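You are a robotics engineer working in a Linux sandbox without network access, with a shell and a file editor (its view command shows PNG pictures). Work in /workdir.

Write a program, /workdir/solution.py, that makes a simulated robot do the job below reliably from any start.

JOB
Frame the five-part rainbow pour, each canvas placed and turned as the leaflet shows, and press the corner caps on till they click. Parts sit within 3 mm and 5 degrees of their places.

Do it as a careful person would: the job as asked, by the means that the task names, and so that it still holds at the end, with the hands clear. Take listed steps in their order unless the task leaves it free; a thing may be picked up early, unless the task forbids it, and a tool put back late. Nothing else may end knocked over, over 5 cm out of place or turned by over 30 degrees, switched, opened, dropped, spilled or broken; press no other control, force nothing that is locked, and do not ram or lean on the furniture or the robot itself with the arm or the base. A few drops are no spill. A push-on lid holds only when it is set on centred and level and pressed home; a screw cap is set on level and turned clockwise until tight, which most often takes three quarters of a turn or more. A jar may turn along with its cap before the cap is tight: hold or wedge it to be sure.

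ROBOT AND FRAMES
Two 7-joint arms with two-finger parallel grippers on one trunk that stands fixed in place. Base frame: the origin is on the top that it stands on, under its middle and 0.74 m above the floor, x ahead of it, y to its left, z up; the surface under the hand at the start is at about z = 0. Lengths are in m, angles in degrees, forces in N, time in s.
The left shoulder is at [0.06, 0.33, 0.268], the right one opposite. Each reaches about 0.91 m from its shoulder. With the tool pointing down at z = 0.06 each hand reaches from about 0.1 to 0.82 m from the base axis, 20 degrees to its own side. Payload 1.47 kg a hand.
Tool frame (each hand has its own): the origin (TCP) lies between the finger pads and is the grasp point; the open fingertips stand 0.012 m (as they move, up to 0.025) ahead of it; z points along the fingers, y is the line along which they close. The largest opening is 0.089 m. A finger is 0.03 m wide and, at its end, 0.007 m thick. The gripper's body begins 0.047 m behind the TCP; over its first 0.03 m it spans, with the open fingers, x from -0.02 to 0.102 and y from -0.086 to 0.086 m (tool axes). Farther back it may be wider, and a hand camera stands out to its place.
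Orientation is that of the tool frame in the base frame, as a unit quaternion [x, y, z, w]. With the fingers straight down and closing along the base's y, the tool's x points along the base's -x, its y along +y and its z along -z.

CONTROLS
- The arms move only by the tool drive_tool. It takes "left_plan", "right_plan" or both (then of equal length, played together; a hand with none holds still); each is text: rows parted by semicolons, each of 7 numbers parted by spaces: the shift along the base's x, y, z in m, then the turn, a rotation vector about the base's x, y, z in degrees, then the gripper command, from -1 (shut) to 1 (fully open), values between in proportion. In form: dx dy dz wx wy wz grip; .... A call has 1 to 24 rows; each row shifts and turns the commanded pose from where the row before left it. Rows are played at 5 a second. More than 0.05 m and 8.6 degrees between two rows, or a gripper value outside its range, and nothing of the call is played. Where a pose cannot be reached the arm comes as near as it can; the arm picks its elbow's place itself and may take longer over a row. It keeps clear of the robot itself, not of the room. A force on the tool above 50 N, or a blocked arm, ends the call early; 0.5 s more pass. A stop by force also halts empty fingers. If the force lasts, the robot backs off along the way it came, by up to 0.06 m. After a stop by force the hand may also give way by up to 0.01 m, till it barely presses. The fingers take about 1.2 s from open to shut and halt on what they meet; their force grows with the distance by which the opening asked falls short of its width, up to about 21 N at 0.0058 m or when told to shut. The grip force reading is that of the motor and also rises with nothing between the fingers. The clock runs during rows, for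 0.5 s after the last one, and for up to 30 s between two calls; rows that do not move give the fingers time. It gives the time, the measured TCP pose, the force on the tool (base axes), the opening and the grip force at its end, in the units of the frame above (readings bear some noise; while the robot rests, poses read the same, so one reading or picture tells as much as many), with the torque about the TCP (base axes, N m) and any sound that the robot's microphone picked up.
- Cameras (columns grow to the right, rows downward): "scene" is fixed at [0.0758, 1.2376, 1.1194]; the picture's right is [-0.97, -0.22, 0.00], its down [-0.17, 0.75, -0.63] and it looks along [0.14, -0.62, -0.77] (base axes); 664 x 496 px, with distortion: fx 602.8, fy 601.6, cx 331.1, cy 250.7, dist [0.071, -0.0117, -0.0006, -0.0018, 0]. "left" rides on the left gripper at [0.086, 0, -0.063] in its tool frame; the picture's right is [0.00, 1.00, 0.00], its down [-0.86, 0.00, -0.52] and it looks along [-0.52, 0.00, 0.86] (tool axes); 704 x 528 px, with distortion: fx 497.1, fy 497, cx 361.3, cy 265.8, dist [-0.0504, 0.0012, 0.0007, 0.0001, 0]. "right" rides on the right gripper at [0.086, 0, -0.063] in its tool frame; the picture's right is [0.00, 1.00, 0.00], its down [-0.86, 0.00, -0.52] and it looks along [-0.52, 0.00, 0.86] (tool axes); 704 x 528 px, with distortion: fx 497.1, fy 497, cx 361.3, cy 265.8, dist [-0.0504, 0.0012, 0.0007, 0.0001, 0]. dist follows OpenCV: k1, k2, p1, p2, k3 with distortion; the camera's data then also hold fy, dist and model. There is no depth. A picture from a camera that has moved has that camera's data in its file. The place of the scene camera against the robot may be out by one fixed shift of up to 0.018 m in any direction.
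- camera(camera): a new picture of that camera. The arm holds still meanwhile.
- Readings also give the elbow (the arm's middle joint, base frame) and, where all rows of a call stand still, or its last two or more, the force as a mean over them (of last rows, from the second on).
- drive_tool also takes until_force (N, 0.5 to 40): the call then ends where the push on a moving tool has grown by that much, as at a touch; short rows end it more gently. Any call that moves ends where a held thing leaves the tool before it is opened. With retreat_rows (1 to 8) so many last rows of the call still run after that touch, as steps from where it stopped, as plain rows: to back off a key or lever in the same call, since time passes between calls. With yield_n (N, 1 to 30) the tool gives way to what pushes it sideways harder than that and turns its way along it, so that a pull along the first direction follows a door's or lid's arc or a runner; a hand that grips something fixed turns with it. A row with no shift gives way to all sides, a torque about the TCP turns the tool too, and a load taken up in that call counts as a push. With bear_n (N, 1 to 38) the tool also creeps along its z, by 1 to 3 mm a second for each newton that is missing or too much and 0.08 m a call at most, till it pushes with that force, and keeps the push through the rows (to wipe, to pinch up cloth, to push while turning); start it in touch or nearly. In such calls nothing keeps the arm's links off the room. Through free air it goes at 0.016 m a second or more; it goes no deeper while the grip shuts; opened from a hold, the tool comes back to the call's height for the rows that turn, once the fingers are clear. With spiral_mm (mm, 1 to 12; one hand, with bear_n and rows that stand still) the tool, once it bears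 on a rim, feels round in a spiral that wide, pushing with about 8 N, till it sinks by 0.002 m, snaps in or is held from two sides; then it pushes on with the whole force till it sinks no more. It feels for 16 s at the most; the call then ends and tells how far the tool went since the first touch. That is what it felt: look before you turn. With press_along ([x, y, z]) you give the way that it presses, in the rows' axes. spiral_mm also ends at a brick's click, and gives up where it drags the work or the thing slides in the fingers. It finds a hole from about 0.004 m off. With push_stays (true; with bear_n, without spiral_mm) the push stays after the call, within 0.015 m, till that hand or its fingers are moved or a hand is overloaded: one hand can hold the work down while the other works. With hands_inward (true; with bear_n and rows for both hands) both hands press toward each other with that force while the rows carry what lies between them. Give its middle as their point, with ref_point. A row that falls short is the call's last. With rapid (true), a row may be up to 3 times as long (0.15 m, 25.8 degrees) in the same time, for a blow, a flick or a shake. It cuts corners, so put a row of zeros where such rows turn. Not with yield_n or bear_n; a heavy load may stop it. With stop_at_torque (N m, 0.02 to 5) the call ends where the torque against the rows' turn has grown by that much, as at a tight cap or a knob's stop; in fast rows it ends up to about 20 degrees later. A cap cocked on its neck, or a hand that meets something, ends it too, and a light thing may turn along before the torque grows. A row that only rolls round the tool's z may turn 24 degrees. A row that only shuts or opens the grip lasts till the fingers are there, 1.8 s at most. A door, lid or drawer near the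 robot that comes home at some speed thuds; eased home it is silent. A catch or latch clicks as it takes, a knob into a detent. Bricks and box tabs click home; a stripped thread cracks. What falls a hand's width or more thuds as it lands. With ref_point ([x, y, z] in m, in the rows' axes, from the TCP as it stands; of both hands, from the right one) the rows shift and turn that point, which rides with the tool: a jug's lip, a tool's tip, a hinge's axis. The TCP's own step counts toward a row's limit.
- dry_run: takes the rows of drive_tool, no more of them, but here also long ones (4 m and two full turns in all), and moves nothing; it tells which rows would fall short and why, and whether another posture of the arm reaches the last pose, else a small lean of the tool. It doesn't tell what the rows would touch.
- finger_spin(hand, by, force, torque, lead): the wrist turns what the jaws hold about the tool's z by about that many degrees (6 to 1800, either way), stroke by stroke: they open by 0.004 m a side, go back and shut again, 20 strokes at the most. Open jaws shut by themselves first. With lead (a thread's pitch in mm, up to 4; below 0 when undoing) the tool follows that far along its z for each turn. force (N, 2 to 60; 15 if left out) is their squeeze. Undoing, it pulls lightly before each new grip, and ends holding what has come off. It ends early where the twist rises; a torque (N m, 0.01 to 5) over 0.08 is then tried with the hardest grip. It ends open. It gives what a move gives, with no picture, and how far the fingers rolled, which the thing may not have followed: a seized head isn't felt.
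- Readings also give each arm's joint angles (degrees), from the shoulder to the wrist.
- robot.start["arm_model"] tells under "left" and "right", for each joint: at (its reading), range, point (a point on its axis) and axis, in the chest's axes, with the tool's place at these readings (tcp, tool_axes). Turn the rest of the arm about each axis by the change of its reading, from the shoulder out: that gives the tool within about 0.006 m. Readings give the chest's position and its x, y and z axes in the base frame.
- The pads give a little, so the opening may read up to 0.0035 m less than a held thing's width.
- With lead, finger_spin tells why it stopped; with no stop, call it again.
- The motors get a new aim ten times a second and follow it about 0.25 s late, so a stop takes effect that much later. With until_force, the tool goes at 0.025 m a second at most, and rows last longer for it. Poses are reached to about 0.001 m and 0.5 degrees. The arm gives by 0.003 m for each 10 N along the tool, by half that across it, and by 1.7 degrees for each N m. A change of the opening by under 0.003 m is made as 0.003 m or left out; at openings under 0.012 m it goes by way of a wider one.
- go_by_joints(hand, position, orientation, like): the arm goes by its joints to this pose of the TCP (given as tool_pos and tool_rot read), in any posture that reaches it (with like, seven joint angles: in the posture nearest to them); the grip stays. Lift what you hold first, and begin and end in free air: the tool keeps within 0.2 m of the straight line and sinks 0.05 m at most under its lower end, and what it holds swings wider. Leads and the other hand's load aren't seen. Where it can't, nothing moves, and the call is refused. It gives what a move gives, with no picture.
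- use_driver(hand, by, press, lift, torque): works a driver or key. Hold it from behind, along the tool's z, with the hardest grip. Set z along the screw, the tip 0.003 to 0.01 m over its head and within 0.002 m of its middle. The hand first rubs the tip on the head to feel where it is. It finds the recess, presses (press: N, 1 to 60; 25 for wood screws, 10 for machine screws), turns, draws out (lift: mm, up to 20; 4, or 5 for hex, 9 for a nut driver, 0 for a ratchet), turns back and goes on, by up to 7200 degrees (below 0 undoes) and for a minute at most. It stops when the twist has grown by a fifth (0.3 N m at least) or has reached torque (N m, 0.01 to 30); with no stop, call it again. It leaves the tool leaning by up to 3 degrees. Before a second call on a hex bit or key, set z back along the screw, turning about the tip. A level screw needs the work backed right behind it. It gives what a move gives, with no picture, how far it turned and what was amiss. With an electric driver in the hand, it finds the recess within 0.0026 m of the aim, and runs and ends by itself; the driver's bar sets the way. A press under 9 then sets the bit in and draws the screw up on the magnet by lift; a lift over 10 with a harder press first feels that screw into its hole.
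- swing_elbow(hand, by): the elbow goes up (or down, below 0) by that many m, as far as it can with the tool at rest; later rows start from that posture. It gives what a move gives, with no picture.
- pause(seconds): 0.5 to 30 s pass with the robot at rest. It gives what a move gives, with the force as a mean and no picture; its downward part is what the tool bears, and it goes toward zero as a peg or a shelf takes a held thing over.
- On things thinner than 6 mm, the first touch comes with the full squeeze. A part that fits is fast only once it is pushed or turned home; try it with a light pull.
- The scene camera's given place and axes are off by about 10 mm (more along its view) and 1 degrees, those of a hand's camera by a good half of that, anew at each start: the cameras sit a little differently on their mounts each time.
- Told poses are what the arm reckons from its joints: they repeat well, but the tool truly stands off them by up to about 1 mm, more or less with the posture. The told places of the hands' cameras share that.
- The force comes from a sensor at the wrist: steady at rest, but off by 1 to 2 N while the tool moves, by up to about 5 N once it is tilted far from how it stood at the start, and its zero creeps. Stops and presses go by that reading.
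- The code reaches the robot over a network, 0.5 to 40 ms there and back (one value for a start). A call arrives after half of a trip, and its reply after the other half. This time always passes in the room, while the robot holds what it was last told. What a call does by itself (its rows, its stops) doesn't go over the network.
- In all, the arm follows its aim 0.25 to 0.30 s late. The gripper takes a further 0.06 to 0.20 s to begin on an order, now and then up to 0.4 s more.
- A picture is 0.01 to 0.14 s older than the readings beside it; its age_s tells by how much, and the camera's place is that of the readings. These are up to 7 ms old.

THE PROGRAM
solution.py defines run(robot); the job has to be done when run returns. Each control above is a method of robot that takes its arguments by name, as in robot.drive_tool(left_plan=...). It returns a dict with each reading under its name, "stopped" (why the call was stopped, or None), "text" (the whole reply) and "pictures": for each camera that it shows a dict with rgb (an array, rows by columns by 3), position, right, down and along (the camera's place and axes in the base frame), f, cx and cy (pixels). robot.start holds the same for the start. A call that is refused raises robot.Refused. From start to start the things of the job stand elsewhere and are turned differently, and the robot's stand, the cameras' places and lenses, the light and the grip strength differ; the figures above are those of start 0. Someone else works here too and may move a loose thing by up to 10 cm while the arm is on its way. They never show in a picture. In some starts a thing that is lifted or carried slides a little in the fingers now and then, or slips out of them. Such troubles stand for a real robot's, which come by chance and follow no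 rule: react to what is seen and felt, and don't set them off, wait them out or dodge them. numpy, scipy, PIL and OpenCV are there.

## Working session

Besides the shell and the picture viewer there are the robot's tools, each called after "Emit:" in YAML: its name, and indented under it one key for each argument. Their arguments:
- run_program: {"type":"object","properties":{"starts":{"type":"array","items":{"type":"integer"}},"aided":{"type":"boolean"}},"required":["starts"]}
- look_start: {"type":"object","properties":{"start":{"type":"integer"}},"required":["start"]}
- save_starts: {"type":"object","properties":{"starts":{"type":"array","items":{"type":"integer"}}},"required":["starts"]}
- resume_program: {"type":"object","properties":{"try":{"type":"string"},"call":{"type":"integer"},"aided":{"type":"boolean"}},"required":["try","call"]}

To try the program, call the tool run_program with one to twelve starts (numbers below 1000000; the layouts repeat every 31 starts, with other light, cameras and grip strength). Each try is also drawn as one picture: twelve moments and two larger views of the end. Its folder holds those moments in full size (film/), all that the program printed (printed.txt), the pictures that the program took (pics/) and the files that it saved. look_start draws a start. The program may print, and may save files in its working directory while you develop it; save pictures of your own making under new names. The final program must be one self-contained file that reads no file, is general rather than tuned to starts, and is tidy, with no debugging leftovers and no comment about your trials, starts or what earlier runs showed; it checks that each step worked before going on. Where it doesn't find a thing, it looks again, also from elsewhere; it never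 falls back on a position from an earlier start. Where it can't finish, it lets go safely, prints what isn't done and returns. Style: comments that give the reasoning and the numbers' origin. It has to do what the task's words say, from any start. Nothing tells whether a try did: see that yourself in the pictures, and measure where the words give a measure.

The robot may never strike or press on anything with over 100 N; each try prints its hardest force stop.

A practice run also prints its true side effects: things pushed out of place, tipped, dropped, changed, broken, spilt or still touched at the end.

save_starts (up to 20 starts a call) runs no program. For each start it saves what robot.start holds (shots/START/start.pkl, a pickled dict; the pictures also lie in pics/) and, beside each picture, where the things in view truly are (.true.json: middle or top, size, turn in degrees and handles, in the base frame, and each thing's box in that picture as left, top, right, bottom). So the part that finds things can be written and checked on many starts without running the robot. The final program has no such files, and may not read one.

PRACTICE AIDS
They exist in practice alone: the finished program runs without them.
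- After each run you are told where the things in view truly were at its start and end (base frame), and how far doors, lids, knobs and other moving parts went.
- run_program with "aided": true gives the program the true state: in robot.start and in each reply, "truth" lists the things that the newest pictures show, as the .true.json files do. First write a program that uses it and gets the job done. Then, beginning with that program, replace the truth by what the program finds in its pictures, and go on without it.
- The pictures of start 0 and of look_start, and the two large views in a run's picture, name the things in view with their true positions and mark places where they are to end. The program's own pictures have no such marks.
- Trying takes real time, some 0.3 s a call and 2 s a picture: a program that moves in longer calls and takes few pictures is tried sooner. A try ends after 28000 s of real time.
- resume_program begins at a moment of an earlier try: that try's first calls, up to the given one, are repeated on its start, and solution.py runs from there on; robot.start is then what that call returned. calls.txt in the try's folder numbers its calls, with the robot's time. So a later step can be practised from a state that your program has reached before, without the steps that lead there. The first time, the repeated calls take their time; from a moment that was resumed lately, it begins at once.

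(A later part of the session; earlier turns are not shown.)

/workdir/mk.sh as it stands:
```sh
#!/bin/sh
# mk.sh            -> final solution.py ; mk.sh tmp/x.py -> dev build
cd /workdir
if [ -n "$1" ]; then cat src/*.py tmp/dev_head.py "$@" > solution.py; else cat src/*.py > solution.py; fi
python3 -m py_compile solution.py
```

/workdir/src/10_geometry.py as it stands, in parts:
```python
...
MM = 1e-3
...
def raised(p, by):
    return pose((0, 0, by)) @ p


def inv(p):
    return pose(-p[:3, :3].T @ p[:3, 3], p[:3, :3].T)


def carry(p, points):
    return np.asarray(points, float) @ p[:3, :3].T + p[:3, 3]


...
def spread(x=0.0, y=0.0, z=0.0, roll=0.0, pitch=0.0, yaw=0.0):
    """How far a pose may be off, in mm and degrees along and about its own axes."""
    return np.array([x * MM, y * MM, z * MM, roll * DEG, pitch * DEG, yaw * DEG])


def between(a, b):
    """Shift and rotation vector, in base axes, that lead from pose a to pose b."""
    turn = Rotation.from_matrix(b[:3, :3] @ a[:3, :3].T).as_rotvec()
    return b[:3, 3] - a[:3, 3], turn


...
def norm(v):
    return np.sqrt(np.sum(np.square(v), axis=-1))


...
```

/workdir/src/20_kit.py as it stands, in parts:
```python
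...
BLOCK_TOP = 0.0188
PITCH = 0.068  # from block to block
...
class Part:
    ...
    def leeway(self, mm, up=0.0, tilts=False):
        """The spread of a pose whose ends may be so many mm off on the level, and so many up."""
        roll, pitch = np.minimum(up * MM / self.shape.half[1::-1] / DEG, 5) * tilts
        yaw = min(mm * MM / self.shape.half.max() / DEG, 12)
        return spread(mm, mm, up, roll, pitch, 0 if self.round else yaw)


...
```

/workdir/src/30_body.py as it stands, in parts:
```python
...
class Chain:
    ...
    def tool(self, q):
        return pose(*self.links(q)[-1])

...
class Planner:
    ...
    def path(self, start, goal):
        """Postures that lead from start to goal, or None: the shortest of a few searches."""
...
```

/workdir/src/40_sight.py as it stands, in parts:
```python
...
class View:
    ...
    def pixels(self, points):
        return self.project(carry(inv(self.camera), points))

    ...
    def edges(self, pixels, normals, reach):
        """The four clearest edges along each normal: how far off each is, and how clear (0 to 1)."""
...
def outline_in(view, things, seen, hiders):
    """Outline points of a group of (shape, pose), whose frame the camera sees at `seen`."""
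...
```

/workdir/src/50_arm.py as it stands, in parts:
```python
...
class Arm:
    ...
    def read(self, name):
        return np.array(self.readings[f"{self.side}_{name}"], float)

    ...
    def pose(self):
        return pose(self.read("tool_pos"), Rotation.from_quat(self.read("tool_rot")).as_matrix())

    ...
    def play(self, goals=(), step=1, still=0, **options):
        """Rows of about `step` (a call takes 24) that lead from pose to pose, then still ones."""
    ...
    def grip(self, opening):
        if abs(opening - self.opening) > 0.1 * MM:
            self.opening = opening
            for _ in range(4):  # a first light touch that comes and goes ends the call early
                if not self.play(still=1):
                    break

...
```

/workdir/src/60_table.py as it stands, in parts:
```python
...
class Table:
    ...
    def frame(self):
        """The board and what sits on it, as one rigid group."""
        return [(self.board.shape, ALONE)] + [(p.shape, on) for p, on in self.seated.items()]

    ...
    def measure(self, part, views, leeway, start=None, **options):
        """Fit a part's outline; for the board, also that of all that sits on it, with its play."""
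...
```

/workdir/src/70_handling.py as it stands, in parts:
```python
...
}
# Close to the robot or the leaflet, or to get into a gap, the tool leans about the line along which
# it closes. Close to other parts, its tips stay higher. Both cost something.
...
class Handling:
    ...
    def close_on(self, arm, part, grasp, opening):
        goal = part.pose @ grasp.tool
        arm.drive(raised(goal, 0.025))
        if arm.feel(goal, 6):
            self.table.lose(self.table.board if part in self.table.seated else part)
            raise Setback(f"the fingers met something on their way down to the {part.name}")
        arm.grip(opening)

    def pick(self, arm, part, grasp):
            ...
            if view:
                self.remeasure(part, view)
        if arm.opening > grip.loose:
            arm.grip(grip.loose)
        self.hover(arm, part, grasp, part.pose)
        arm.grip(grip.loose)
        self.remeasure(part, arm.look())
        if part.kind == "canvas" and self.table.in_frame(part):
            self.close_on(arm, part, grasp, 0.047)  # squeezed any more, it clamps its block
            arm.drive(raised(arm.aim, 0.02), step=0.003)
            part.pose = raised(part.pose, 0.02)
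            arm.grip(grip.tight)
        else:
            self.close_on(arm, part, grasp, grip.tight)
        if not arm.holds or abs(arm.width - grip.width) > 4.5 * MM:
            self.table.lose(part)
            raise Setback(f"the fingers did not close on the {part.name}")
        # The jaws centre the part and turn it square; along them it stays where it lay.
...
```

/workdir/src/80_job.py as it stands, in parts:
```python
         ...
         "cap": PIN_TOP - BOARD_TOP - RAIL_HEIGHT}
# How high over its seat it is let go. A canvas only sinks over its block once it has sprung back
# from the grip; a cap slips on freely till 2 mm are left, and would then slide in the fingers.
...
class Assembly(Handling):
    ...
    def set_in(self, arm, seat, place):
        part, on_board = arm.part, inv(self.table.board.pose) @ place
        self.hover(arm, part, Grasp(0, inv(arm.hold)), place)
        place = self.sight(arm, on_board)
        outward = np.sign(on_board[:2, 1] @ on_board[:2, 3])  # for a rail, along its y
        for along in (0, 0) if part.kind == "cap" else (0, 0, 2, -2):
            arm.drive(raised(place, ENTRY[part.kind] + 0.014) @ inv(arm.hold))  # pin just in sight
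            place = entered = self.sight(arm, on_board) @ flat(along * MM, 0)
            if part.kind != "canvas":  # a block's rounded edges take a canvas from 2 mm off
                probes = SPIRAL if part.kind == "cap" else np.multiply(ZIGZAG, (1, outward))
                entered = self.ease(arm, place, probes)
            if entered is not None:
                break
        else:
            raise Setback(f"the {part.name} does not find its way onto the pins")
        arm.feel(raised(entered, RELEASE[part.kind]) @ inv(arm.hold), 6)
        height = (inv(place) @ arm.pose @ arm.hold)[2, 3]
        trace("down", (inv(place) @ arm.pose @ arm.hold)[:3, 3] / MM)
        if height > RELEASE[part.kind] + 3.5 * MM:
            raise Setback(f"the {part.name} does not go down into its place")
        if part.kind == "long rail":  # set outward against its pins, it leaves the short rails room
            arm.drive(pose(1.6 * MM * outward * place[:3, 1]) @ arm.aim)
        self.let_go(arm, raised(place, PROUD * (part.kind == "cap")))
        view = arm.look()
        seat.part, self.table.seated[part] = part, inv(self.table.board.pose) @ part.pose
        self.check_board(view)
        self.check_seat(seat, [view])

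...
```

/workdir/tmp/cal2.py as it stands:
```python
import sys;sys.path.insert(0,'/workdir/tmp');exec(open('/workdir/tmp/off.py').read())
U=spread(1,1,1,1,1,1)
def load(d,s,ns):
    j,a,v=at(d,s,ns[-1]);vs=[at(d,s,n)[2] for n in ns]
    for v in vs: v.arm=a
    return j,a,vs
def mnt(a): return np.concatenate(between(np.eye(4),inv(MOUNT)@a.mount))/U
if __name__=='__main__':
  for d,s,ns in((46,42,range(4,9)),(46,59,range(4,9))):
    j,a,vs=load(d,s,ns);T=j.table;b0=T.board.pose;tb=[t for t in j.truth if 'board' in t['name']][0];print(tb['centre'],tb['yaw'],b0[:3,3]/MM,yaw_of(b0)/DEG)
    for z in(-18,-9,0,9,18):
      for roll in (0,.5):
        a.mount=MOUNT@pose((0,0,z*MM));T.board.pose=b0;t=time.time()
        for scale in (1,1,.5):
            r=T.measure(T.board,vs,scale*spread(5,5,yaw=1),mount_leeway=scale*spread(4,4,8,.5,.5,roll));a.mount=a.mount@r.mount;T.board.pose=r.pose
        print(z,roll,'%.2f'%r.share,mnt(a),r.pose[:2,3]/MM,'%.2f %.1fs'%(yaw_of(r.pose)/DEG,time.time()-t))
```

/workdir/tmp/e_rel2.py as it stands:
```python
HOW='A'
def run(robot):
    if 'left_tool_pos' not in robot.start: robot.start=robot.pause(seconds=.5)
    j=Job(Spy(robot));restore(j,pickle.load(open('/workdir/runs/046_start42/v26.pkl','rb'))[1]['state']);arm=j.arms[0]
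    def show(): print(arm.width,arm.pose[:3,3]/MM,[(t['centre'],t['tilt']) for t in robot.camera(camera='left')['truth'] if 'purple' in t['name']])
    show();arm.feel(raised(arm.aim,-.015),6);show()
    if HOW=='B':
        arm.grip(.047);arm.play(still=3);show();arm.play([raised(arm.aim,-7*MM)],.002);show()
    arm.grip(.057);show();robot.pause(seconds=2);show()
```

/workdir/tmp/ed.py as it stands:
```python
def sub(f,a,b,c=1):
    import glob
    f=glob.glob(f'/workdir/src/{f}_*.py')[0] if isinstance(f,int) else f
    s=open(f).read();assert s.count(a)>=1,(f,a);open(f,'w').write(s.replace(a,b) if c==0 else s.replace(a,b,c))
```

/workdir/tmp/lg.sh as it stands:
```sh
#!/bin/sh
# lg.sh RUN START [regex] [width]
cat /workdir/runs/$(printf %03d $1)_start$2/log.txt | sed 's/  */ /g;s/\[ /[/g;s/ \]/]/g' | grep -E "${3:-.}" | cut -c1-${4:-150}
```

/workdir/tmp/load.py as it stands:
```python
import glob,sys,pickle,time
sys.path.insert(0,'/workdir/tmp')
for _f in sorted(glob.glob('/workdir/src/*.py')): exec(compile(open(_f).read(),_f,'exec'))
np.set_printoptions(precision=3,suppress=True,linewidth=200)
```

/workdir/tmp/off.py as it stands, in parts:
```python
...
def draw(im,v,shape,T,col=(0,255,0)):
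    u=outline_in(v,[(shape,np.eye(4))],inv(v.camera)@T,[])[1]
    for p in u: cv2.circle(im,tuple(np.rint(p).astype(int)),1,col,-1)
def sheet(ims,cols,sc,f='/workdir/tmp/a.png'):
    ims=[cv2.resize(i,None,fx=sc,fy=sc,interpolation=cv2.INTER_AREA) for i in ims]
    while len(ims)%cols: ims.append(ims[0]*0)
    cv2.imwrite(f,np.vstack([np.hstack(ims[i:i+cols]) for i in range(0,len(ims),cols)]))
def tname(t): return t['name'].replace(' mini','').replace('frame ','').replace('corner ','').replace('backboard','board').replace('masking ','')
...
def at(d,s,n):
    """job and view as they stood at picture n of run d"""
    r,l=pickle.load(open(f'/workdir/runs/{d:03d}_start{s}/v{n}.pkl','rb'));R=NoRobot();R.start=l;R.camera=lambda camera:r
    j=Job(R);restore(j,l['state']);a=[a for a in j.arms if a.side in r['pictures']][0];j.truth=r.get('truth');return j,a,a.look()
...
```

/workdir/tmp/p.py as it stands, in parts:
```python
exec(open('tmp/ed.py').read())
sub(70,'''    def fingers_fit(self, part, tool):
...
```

Emit:
resume_program:
  try: "046_start42"
  call: 79
  aided: true

```text
start 42: the program ran to its end; ended at 113 s after 7 calls; force stops 0; side effects: none; picture: runs/049_start42/film.png
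truly, at the start (base frame, m): frame backboard middle [0.235, 0.231, 0.02], turned -85.0 degrees; red mini canvas middle [0.218, -0.122, 0.008], turned 133.0 degrees; yellow mini canvas middle [0.348, 0.725, 0.008], turned -78.0 degrees; green mini canvas middle [0.406, -0.024, 0.008], turned -164.0 degrees; blue mini canvas middle [0.351, 0.609, 0.008], turned 108.0 degrees; purple mini canvas middle [0.543, 0.568, 0.008], turned -45.0 degrees; long frame rail middle [0.368, 0.242, 0.01], turned -89.0 degrees; short frame rail middle [0.163, 0.563, 0.01], turned -4.0 degrees; long frame rail middle [0.437, 0.309, 0.01], turned -86.0 degrees; short frame rail middle [0.286, -0.26, 0.01], turned -136.0 degrees; corner cap middle [0.498, -0.051, 0.008], turned 179.0 degrees; corner cap middle [0.474, 0.031, 0.008], turned 10.0 degrees; corner cap middle [0.349, -0.146, 0.008], turned -127.0 degrees; frame leaflet middle [0.614, 0.224, 0.133], turned -93.0 degrees
truly, at the end (base frame, m): frame backboard middle [0.235, 0.231, 0.02], turned -85.0 degrees; red mini canvas middle [0.218, -0.122, 0.008], turned 133.0 degrees; yellow mini canvas middle [0.348, 0.725, 0.008], turned -78.0 degrees; green mini canvas middle [0.406, -0.024, 0.008], turned -164.0 degrees; blue mini canvas middle [0.351, 0.609, 0.008], turned 108.0 degrees; purple mini canvas middle [0.247, 0.101, 0.024], turned -85.0 degrees; long frame rail middle [0.368, 0.242, 0.01], turned -89.0 degrees; short frame rail middle [0.163, 0.563, 0.01], turned -4.0 degrees; long frame rail middle [0.437, 0.309, 0.01], turned -86.0 degrees; short frame rail middle [0.286, -0.26, 0.01], turned -136.0 degrees; frame leaflet middle [0.614, 0.224, 0.133], turned -93.0 degrees
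0.0403 [246.8  96.9  66. ] [([0.247, 0.097, 0.04], 1)]
0.0403 [247.   96.7  53.7] [([0.247, 0.097, 0.027], 1)]
0.0567 [247.4  96.2  53.7] [([0.247, 0.101, 0.024], 12)]
0.0567 [247.4  96.2  53.7] [([0.247, 0.101, 0.024], 12)]
```

```bash
cd /workdir; sed -i "s/^HOW='A'/HOW='B'/" tmp/e_rel2.py && ./mk.sh tmp/e_rel2.py
```

```text
(no output)
```

Emit:
resume_program:
  try: "046_start42"
  call: 79
  aided: true

```text
start 42: the program ran to its end; ended at 116 s after 12 calls; force stops 0; side effects: none; picture: runs/050_start42/film.png
truly, at the start (base frame, m): frame backboard middle [0.235, 0.231, 0.02], turned -85.0 degrees; red mini canvas middle [0.218, -0.122, 0.008], turned 133.0 degrees; yellow mini canvas middle [0.348, 0.725, 0.008], turned -78.0 degrees; green mini canvas middle [0.406, -0.024, 0.008], turned -164.0 degrees; blue mini canvas middle [0.351, 0.609, 0.008], turned 108.0 degrees; purple mini canvas middle [0.543, 0.568, 0.008], turned -45.0 degrees; long frame rail middle [0.368, 0.242, 0.01], turned -89.0 degrees; short frame rail middle [0.163, 0.563, 0.01], turned -4.0 degrees; long frame rail middle [0.437, 0.309, 0.01], turned -86.0 degrees; short frame rail middle [0.286, -0.26, 0.01], turned -136.0 degrees; corner cap middle [0.498, -0.051, 0.008], turned 179.0 degrees; corner cap middle [0.474, 0.031, 0.008], turned 10.0 degrees; corner cap middle [0.349, -0.146, 0.008], turned -127.0 degrees; frame leaflet middle [0.614, 0.224, 0.133], turned -93.0 degrees
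truly, at the end (base frame, m): frame backboard middle [0.235, 0.231, 0.02], turned -85.0 degrees; red mini canvas middle [0.218, -0.122, 0.008], turned 133.0 degrees; yellow mini canvas middle [0.348, 0.725, 0.008], turned -78.0 degrees; green mini canvas middle [0.406, -0.024, 0.008], turned -164.0 degrees; blue mini canvas middle [0.351, 0.609, 0.008], turned 108.0 degrees; purple mini canvas middle [0.248, 0.096, 0.019], turned -85.0 degrees; long frame rail middle [0.368, 0.242, 0.01], turned -89.0 degrees; short frame rail middle [0.163, 0.563, 0.01], turned -4.0 degrees; long frame rail middle [0.437, 0.309, 0.01], turned -86.0 degrees; short frame rail middle [0.286, -0.26, 0.01], turned -136.0 degrees; frame leaflet middle [0.614, 0.224, 0.133], turned -93.0 degrees
0.0403 [246.8  96.7  66.2] [([0.247, 0.097, 0.04], 1)]
0.0403 [247.1  96.6  53.8] [([0.248, 0.097, 0.027], 0)]
0.0476 [247.1  96.6  53.7] [([0.248, 0.096, 0.026], 3)]
0.0479 [247.2  96.4  47.4] [([0.248, 0.096, 0.02], 3)]
0.0567 [247.3  96.4  46.3] [([0.248, 0.096, 0.019], 0)]
0.0567 [247.3  96.4  46.3] [([0.248, 0.096, 0.019], 0)]
```

```bash
cd /workdir && python3 - <<'E'
exec(open('tmp/ed.py').read())
sub(80,"""        if part.kind == "long rail":  # set outward""","""        if part.kind == "canvas":  # let go here, it might tip off its block as it springs back
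            arm.grip(LIGHT_HOLD)
            arm.play(still=3)
            arm.play([raised(arm.aim, -5 * MM)], 0.002)
            arm.aim = arm.pose
        if part.kind == "long rail":  # set outward""")
sub(80,"""# How high over its seat it is let go. A canvas only""","""# How high over its seat the firm grip ends. A canvas only""")
sub(70,"""            self.close_on(arm, part, grasp, 0.047)  # squeezed any more, it clamps its block
""","""            self.close_on(arm, part, grasp, LIGHT_HOLD)
""")
sub(70,"""# Close to the robot or the leaflet, or to get""","""LIGHT_HOLD = 0.047  # holds a canvas with 2 N; squeezed any more, it clamps its block
# Close to the robot or the leaflet, or to get""")
E
sh tmp/lg.sh 46 59 'Setb|exam' 100 | tail -n +10 | cut -c1-80; sed -n '/def edges/,/^def settle/p' src/40_sight.py; grep -n 'SHARP =' src/*.py
```

```text
Setback: the red canvas is no longer where it was
 v60 examined 0.99 0 [315.63 -160.67 0.27] 161.61 0.36
Setback: the fingers did not close on the green canvas
 v69 examined 0.87 0 [412.11 -191.08 -0.07] -60.92 0.77
Setback: the long rail is no longer where it was
 v89 examined 0.50 3 [457.4 147.02 2.84] 88.49 20.47
 v95 examined 0.56 3 [465.9 151.34 -1.11] -91.62 10.46
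Setback: the long rail is no longer where it was
 v100 examined 0.58 0 [462.65 145.59 5.57] 88.46 0.49
Setback: the long rail is no longer where it was
 v110 examined 0.50 0 [517.13 114.05 4.26] -91.94 3.85
 v115 examined 0.62 0 [514. 122.29 -1.45] -91.87 0.36
Setback: the long rail is no longer where it was
 v120 examined 0.50 3 [516.77 118.59 -4.42] 88.07 12.12
 v124 examined 0.52 2 [517.9 116.6 -9.34] -91.90 5.47
 v128 examined 0.58 0 [509.1 121.92 -0.87] 88.14 13.31
Setback: the long rail is no longer where it was
 v133 examined 0.47 1 [516.66 118.3 -2.11] -91.92 10.44
 v137 examined 0.45 0 [510.67 115.82 -5.91] 88.03 0.90
 v141 examined 0.63 0 [513.64 122.32 -2.53] -91.89 0.35
Setback: the short rail is no longer where it was
 v154 examined 0.72 0 [276.13 -46.16 -0.11] -169.56 1.46
Setback: the short rail is no longer where it was
 v163 examined 0.76 0 [249.3 447.36 -0.23] 177.63 0.98
Setback: the cap is no longer where it was
 v178 examined 0.75 0 [397.51 -87.62 2.19] -169.95 3.52
Setback: the cap does not lie in the fingers as it should
Setback: the cap does not lie in the fingers as it should
Setback: the cap is no longer where it was
 v194 examined 0.76 0 [244.58 -188.71 -0.18] 166.92 2.37
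Setback: the cap does not lie in the fingers as it should
Setback: the cap is not seen to sit in its place
 v218 examined 0.70 1 [279.66 408.93 31.39] 98.80 7.66
 v226 examined 0.82 0 [424.57 519.18 -0.16] -177.57 2.26
Setback: the cap does not lie in the fingers as it should
Setback: the cap does not lie in the fingers as it should
    def edges(self, pixels, normals, reach):
        """The four clearest edges along each normal: how far off each is, and how clear (0 to 1)."""
        image = cv2.GaussianBlur(self.rgb.astype(np.float32), (0, 0), 0.6)
        steps = np.arange(-reach - 1.5, reach + 1.6, 0.5)
        line = pixels[:, None] + steps[:, None] * normals[:, None]
        aside = normals[:, None, ::-1] * (1, -1)
        profile = sum(cv2.remap(image, (line + k * aside).astype(np.float32), None, cv2.INTER_CUBIC)
                      for k in (-1.5, 0, 1.5)) / 3
        slope = norm(profile[:, 2:] - profile[:, :-2])
        before, here, after = slope[:, :-2], slope[:, 1:-1], slope[:, 2:]
        peak = (here > before) & (here >= after) & self.lookup(self.framed, line[:, 2:-2])
        place = steps[2:-2] + 0.25 * (before - after) / np.minimum(before - 2 * here + after, -1e-6)
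        height = np.maximum(here - 2.5, 0) * peak  # the grain makes slopes of up to 2.5 levels
        best = np.argsort(-height, 1)[:, :4]
        height = np.take_along_axis(height, best, 1)
        return np.take_along_axis(place * peak, best, 1), height / (height + 6)


Fit = collections.namedtuple("Fit", "pose share mount")
SHARP = 0.7  # pixels by which a found edge may miss the true one


def outline_in(view, things, seen, hiders):
    """Outline points of a group of (shape, pose), whose frame the camera sees at `seen`."""
    eye, found = inv(seen)[:3, 3], []
    for shape, place in things:
        far = max(norm(carry(place, shape.centre) - eye) - norm(shape.half), abs(eye[2]), 0.06)
        points, outward = shape.outline(carry(inv(place), eye), min(0.012 * far, 0.004))
        found.append((carry(place, points), outward @ place[:3, :3].T))
    points, outward = (np.concatenate(column) for column in zip(*found))
    keep = view.sees(carry(view.camera @ seen, points))
    points, outward = points[keep], outward[keep]
    for group, grow in ((things, -0.3 * MM), (hiders, 1.5 * MM)):
        for shape, place in group:
            keep = ~shape.hides(carry(inv(place), eye), carry(inv(place), points), grow)
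            points, outward = points[keep], outward[keep]
    pixels = view.project(carry(seen, points))
    out, along = (view.project(carry(seen, points + 1e-4 * d)) - pixels
                  for d in (outward, unit(np.cross(outward, points - eye))))
    normals = unit(along[:, ::-1] * (1, -1))
    return points, pixels, normals * np.sign(np.sum(normals * out, 1))[:, None], outward


def settle(slopes, places, clear, offset, tries):
src/40_sight.py:126:SHARP = 0.7  # pixels by which a found edge may miss the true one
```

```bash
cd /workdir && cat > tmp/t1.py <<'E'
__name__='x';exec(open('/workdir/tmp/cal2.py').read())
ims=[]
for s in (59,42):
    j,a,vs=load(46,s,range(4,9));T=j.table
    for scale in (1,1,.5):
        r=T.measure(T.board,vs,scale*spread(5,5,yaw=1),mount_leeway=scale*spread(4,4,8,.5,.5));a.mount=a.mount@r.mount;T.board.pose=r.pose
    for k,v in enumerate(vs):
        r1=T.measure(T.board,[v],spread(1,1,1,.2,.2,.2))
        p,u,n,o=outline_in(v,T.frame(),inv(v.camera)@r1.pose,[]);pl,cl=v.edges(u,n,4);i=cl.argmax(1);e=pl[np.arange(len(i)),i];c=cl.max(1)
        print(s,k,'share %.2f'%r1.share,np.concatenate(between(r.pose,r1.pose))/U,'|miss| pct',np.percentile(abs(e),(50,75,90)),'clear',np.percentile(c,(10,50,90)))
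        if k==1:
            c=v.pixels(carry(r.pose,np.array([[2*PITCH+.014,-.039,BLOCK_TOP]])))[0].astype(int);c=np.clip(c,50,400)
            ims.append(cv2.resize(v.rgb[c[1]-50:c[1]+50,c[0]-50:c[0]+50,::-1],None,fx=4,fy=4,interpolation=cv2.INTER_NEAREST))
sheet(ims,2,1)
E
python3 tmp/t1.py
```

```text
59 0 share 0.96 [-0.14  0.05  0.08 -0.   -0.1  -0.01] |miss| pct [0.16 0.32 0.57] clear [0.75 0.87 0.9 ]
59 1 share 0.95 [ 0.43 -0.16 -0.4  -0.15  0.08 -0.15] |miss| pct [0.27 0.63 0.94] clear [0.8  0.86 0.89]
59 2 share 0.93 [ 0.    0.1   0.21  0.23 -0.18 -0.09] |miss| pct [0.29 0.65 1.  ] clear [0.76 0.86 0.89]
59 3 share 0.62 [-0.12 -0.3   0.15  0.21 -0.1   0.19] |miss| pct [0.36 1.47 2.31] clear [0.72 0.85 0.89]
59 4 share 0.82 [-0.42  2.15  0.78  0.16 -0.06  0.22] |miss| pct [0.31 0.57 0.99] clear [0.73 0.88 0.9 ]
42 0 share 0.98 [ 0.12 -0.06  0.31  0.06 -0.07 -0.05] |miss| pct [0.12 0.22 0.46] clear [0.81 0.9  0.93]
42 1 share 0.94 [ 0.17 -0.03 -0.13 -0.05 -0.04 -0.04] |miss| pct [0.14 0.41 0.93] clear [0.86 0.9  0.92]
42 2 share 0.99 [-0.36  0.03 -0.32  0.08 -0.01 -0.03] |miss| pct [0.19 0.36 0.54] clear [0.8  0.9  0.93]
42 3 share 0.96 [ 0.26  0.12  0.21  0.    0.   -0.03] |miss| pct [0.2  0.54 0.76] clear [0.8  0.89 0.92]
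42 4 share 0.96 [-0.1   0.04 -0.23 -0.   -0.03  0.01] |miss| pct [0.12 0.3  1.17] clear [0.75 0.9  0.92]
```

View /workdir/tmp/a.png

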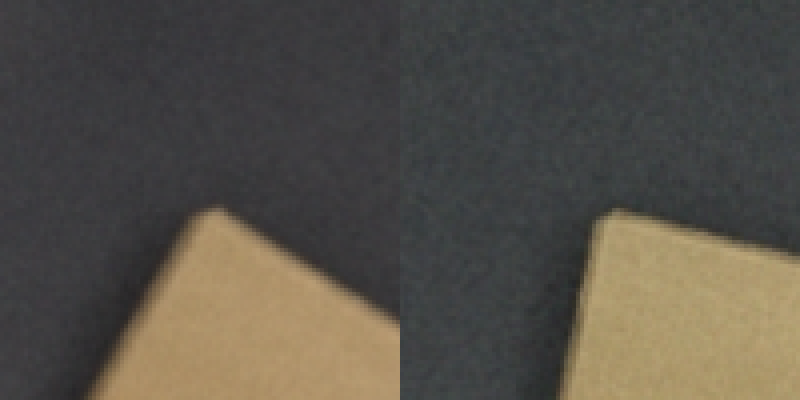

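```bash
cd /workdir && sh tmp/lg.sh 46 59 . 110 | grep -B2 -E 'no longer|not lie|not close' | grep -vE 'advance|^--' | cut -c1-75 | sed -n '1,44p' | paste - - | cut -c1-150; python3 - <<'E'
import pickle,glob
for s in (59,42,53,54,52):
  o={}
  for n in range(0,40):
    r,l=pickle.load(open(f'/workdir/runs/046_start{s}/v{n}.pkl','rb'))
    for k,p in r['pictures'].items(): o.setdefault(k,[p['f'],p['fy'],p['cx'],p['cy'],p['dist'],[]])[-1].append(p.get('age_s'))
  for k,v in o.items(): print(s,k,v[:-1],v[-1][:4])
E
```

```text
 v29 == blue canvas left 0.24 0.00	Setback: the blue canvas is no longer where it was
 v37 board 0.39 [-0.44 -0.48 -0.38 -0.48]	 v37 pushed 0.46
Setback: the board is no longer where it was	 v44 == yellow canvas left 0.26 0.00
Setback: the yellow canvas is no longer where it was	 v49 == green canvas right 0.31 0.00
Setback: the green canvas is no longer where it was	 v54 == red canvas left 0.41 0.00
Setback: the red canvas is no longer where it was	 v64 == green canvas right 0.66 0.00
Setback: the fingers did not close on the green canvas	 v84 == long rail left 0.01 0.00
Setback: the long rail is no longer where it was	 v95 == turn long rail 3 left [0.35 -0.25]
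Setback: the long rail is no longer where it was	 v105 relay? 3.46 0.01 3.00
 v105 == long rail right 3.46 2.70	Setback: the long rail is no longer where it was
 v115 relay? 3.46 0.01 3.00	 v115 == long rail right 3.46 2.70
Setback: the long rail is no longer where it was	 v128 relay? 3.45 0.01 3.00
 v128 == long rail right 3.45 2.70	Setback: the long rail is no longer where it was
 v149 == short rail left 0.06 0.00	Setback: the short rail is no longer where it was
 v158 == short rail left 0.73 0.40	Setback: the short rail is no longer where it was
 v173 == cap left 0.12 0.00	Setback: the cap is no longer where it was
 v180 hold 0.30 [-0.22 0.26 -0.16 -0. -0. -0.]	 v180 slid 0.44 [1.7 0.1 -2.18 -0. 2.01 -0.]
Setback: the cap does not lie in the fingers as it should	 v183 hold 0.34 [0.23 0.19 0.08 -0. 0. 0.]
 v183 slid 0.45 [2.48 0.1 -2. -0. 1.54 -0.]	Setback: the cap does not lie in the fingers as it should
 v189 == cap left 0.21 0.00	Setback: the cap is no longer where it was
 v206 hold 0.35 [0. 0.12 -0.06 -0. 0. -0.]	 v206 slid 0.41 [-2.16 0.06 2.89 -0. -0.71 -0.]
Setback: the cap does not lie in the fingers as it should	 v228 hold 0.27 [0.34 0.07 0.18 -0. 0.01 -0.]
59 left [497.1, 497.0, 361.3, 265.8, array([-0.0504,  0.0012,  0.0007,  0.0001,  0.    ])] [0.05, 0.026, 0.031, 0.051]
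59 right [497.1, 497.0, 361.3, 265.8, array([-0.0504,  0.0012,  0.0007,  0.0001,  0.    ])] [0.033, 0.024, 0.019, 0.05]
42 left [497.1, 497.0, 361.3, 265.8, array([-0.0504,  0.0012,  0.0007,  0.0001,  0.    ])] [0.024, 0.055, 0.043, 0.048]
42 right [497.1, 497.0, 361.3, 265.8, array([-0.0504,  0.0012,  0.0007,  0.0001,  0.    ])] [0.034, 0.028, 0.022, 0.048]
53 left [497.1, 497.0, 361.3, 265.8, array([-0.0504,  0.0012,  0.0007,  0.0001,  0.    ])] [0.044, 0.024, 0.029, 0.049]
53 right [497.1, 497.0, 361.3, 265.8, array([-0.0504,  0.0012,  0.0007,  0.0001,  0.    ])] [0.039, 0.019, 0.013, 0.039]
54 left [497.1, 497.0, 361.3, 265.8, array([-0.0504,  0.0012,  0.0007,  0.0001,  0.    ])] [0.046, 0.025, 0.027, 0.037]
54 right [497.1, 497.0, 361.3, 265.8, array([-0.0504,  0.0012,  0.0007,  0.0001,  0.    ])] [0.029, 0.019, 0.041, 0.029]
52 left [497.1, 497.0, 361.3, 265.8, array([-0.0504,  0.0012,  0.0007,  0.0001,  0.    ])] [0.044, 0.02, 0.017, 0.017]
52 right [497.1, 497.0, 361.3, 265.8, array([-0.0504,  0.0012,  0.0007,  0.0001,  0.    ])] [0.022, 0.036, 0.039, 0.039]
```

```bash
cd /workdir && cat > tmp/t1.py <<'E'
import sys;sys.path.insert(0,'/workdir/tmp');exec(open('/workdir/tmp/off.py').read());U=spread(1,1,1,1,1,1)
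ims=[]
for n,name in ((30,'blue canvas'),(50,'green canvas'),(85,'long rail'),(150,'short rail'),(174,'cap'),(180,'cap')):
    j,a,v=at(46,59,n);im=v.rgb[...,::-1].copy()
    if a.part: P=v.tool@a.hold;p=a.part
    else: p=min([p for p in j.table.parts if p.name==name and p.pose is not None],key=lambda p:norm(p.pose[:2,3]-v.tool[:2,3]));P=p.pose
    t=min([t for t in j.truth if tname(t)==name],key=lambda t:norm(P[:3,3]-t['centre']))
    r=j.table.measure(p,[v],p.leeway(2.5,.5),P);r2=j.table.measure(p,[v],p.leeway(2.5,3),P)
    print(n,name,t['centre'],t['yaw'],t['size'],'belief',P[:3,3]/MM,'%.2f'%r.share,'free z %.2f'%r2.share,r2.pose[:3,3]/MM)
    draw(im,v,p.shape,r.pose);ims.append(im)
sheet(ims,3,.6)
E
python3 tmp/t1.py
```

```text
30 blue canvas [0.2, 0.568, 0.008] 41.0 [0.05, 0.1, 0.016] belief [193.1  571.76   0.  ] 0.37 free z 0.53 [196.09 568.95  -3.54]
50 green canvas [0.491, -0.168, 0.008] -61.0 [0.05, 0.1, 0.016] belief [ 492.43 -158.6     0.  ] 0.08 free z 0.09 [ 487.4  -162.41   -0.17]
85 long rail [0.464, 0.142, 0.01] -92.0 [0.39, 0.018, 0.02] belief [463.73 148.46   0.  ] 0.32 free z 0.31 [462.11 146.42  -0.24]
150 short rail [0.276, -0.049, 0.01] 11.0 [0.168, 0.018, 0.02] belief [278.42 -42.55   0.  ] 0.32 free z 0.29 [280.29 -46.6   -0.38]
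174 cap [0.399, -0.088, 0.008] -41.0 [0.016, 0.016, 0.015] belief [400.52 -79.94   0.  ] 0.34 free z 0.35 [400.24 -81.73   0.15]
180 cap [0.406, 0.37, 0.103] -156.0 [0.016, 0.016, 0.015] belief [405.58 369.83  95.8 ] 0.00 free z 0.00 [405.58 369.83  95.8 ]
```

View /workdir/tmp/a.png

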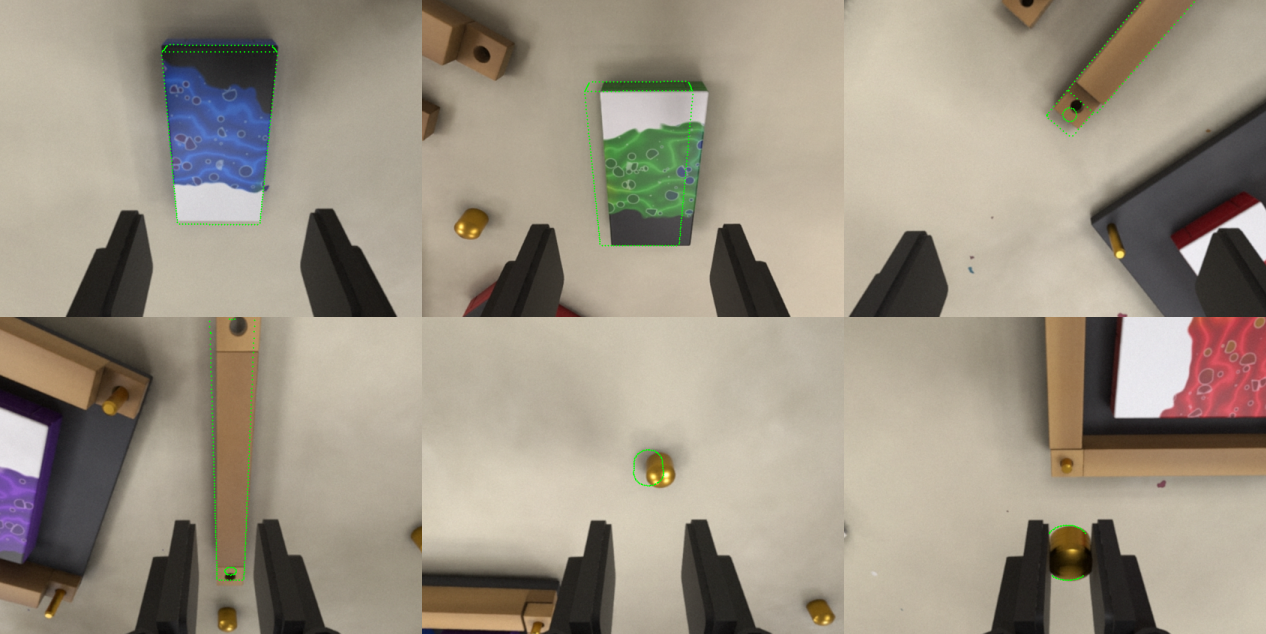

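```bash
cd /workdir && ls && wc -l src/* && cat mk.sh
```

```text
__pycache__
mk.sh
pics
runs
shots
solution.py
src
start0
tmp
   221 src/10_geometry.py
   107 src/20_kit.py
   325 src/30_body.py
   346 src/40_sight.py
   224 src/50_arm.py
   334 src/60_table.py
   336 src/70_handling.py
   387 src/80_job.py
  2280 total
#!/bin/sh
# mk.sh            -> final solution.py ; mk.sh tmp/x.py -> dev build
cd /workdir
if [ -n "$1" ]; then cat src/*.py tmp/dev_head.py "$@" > solution.py; else cat src/*.py > solution.py; fi
python3 -m py_compile solution.py
```

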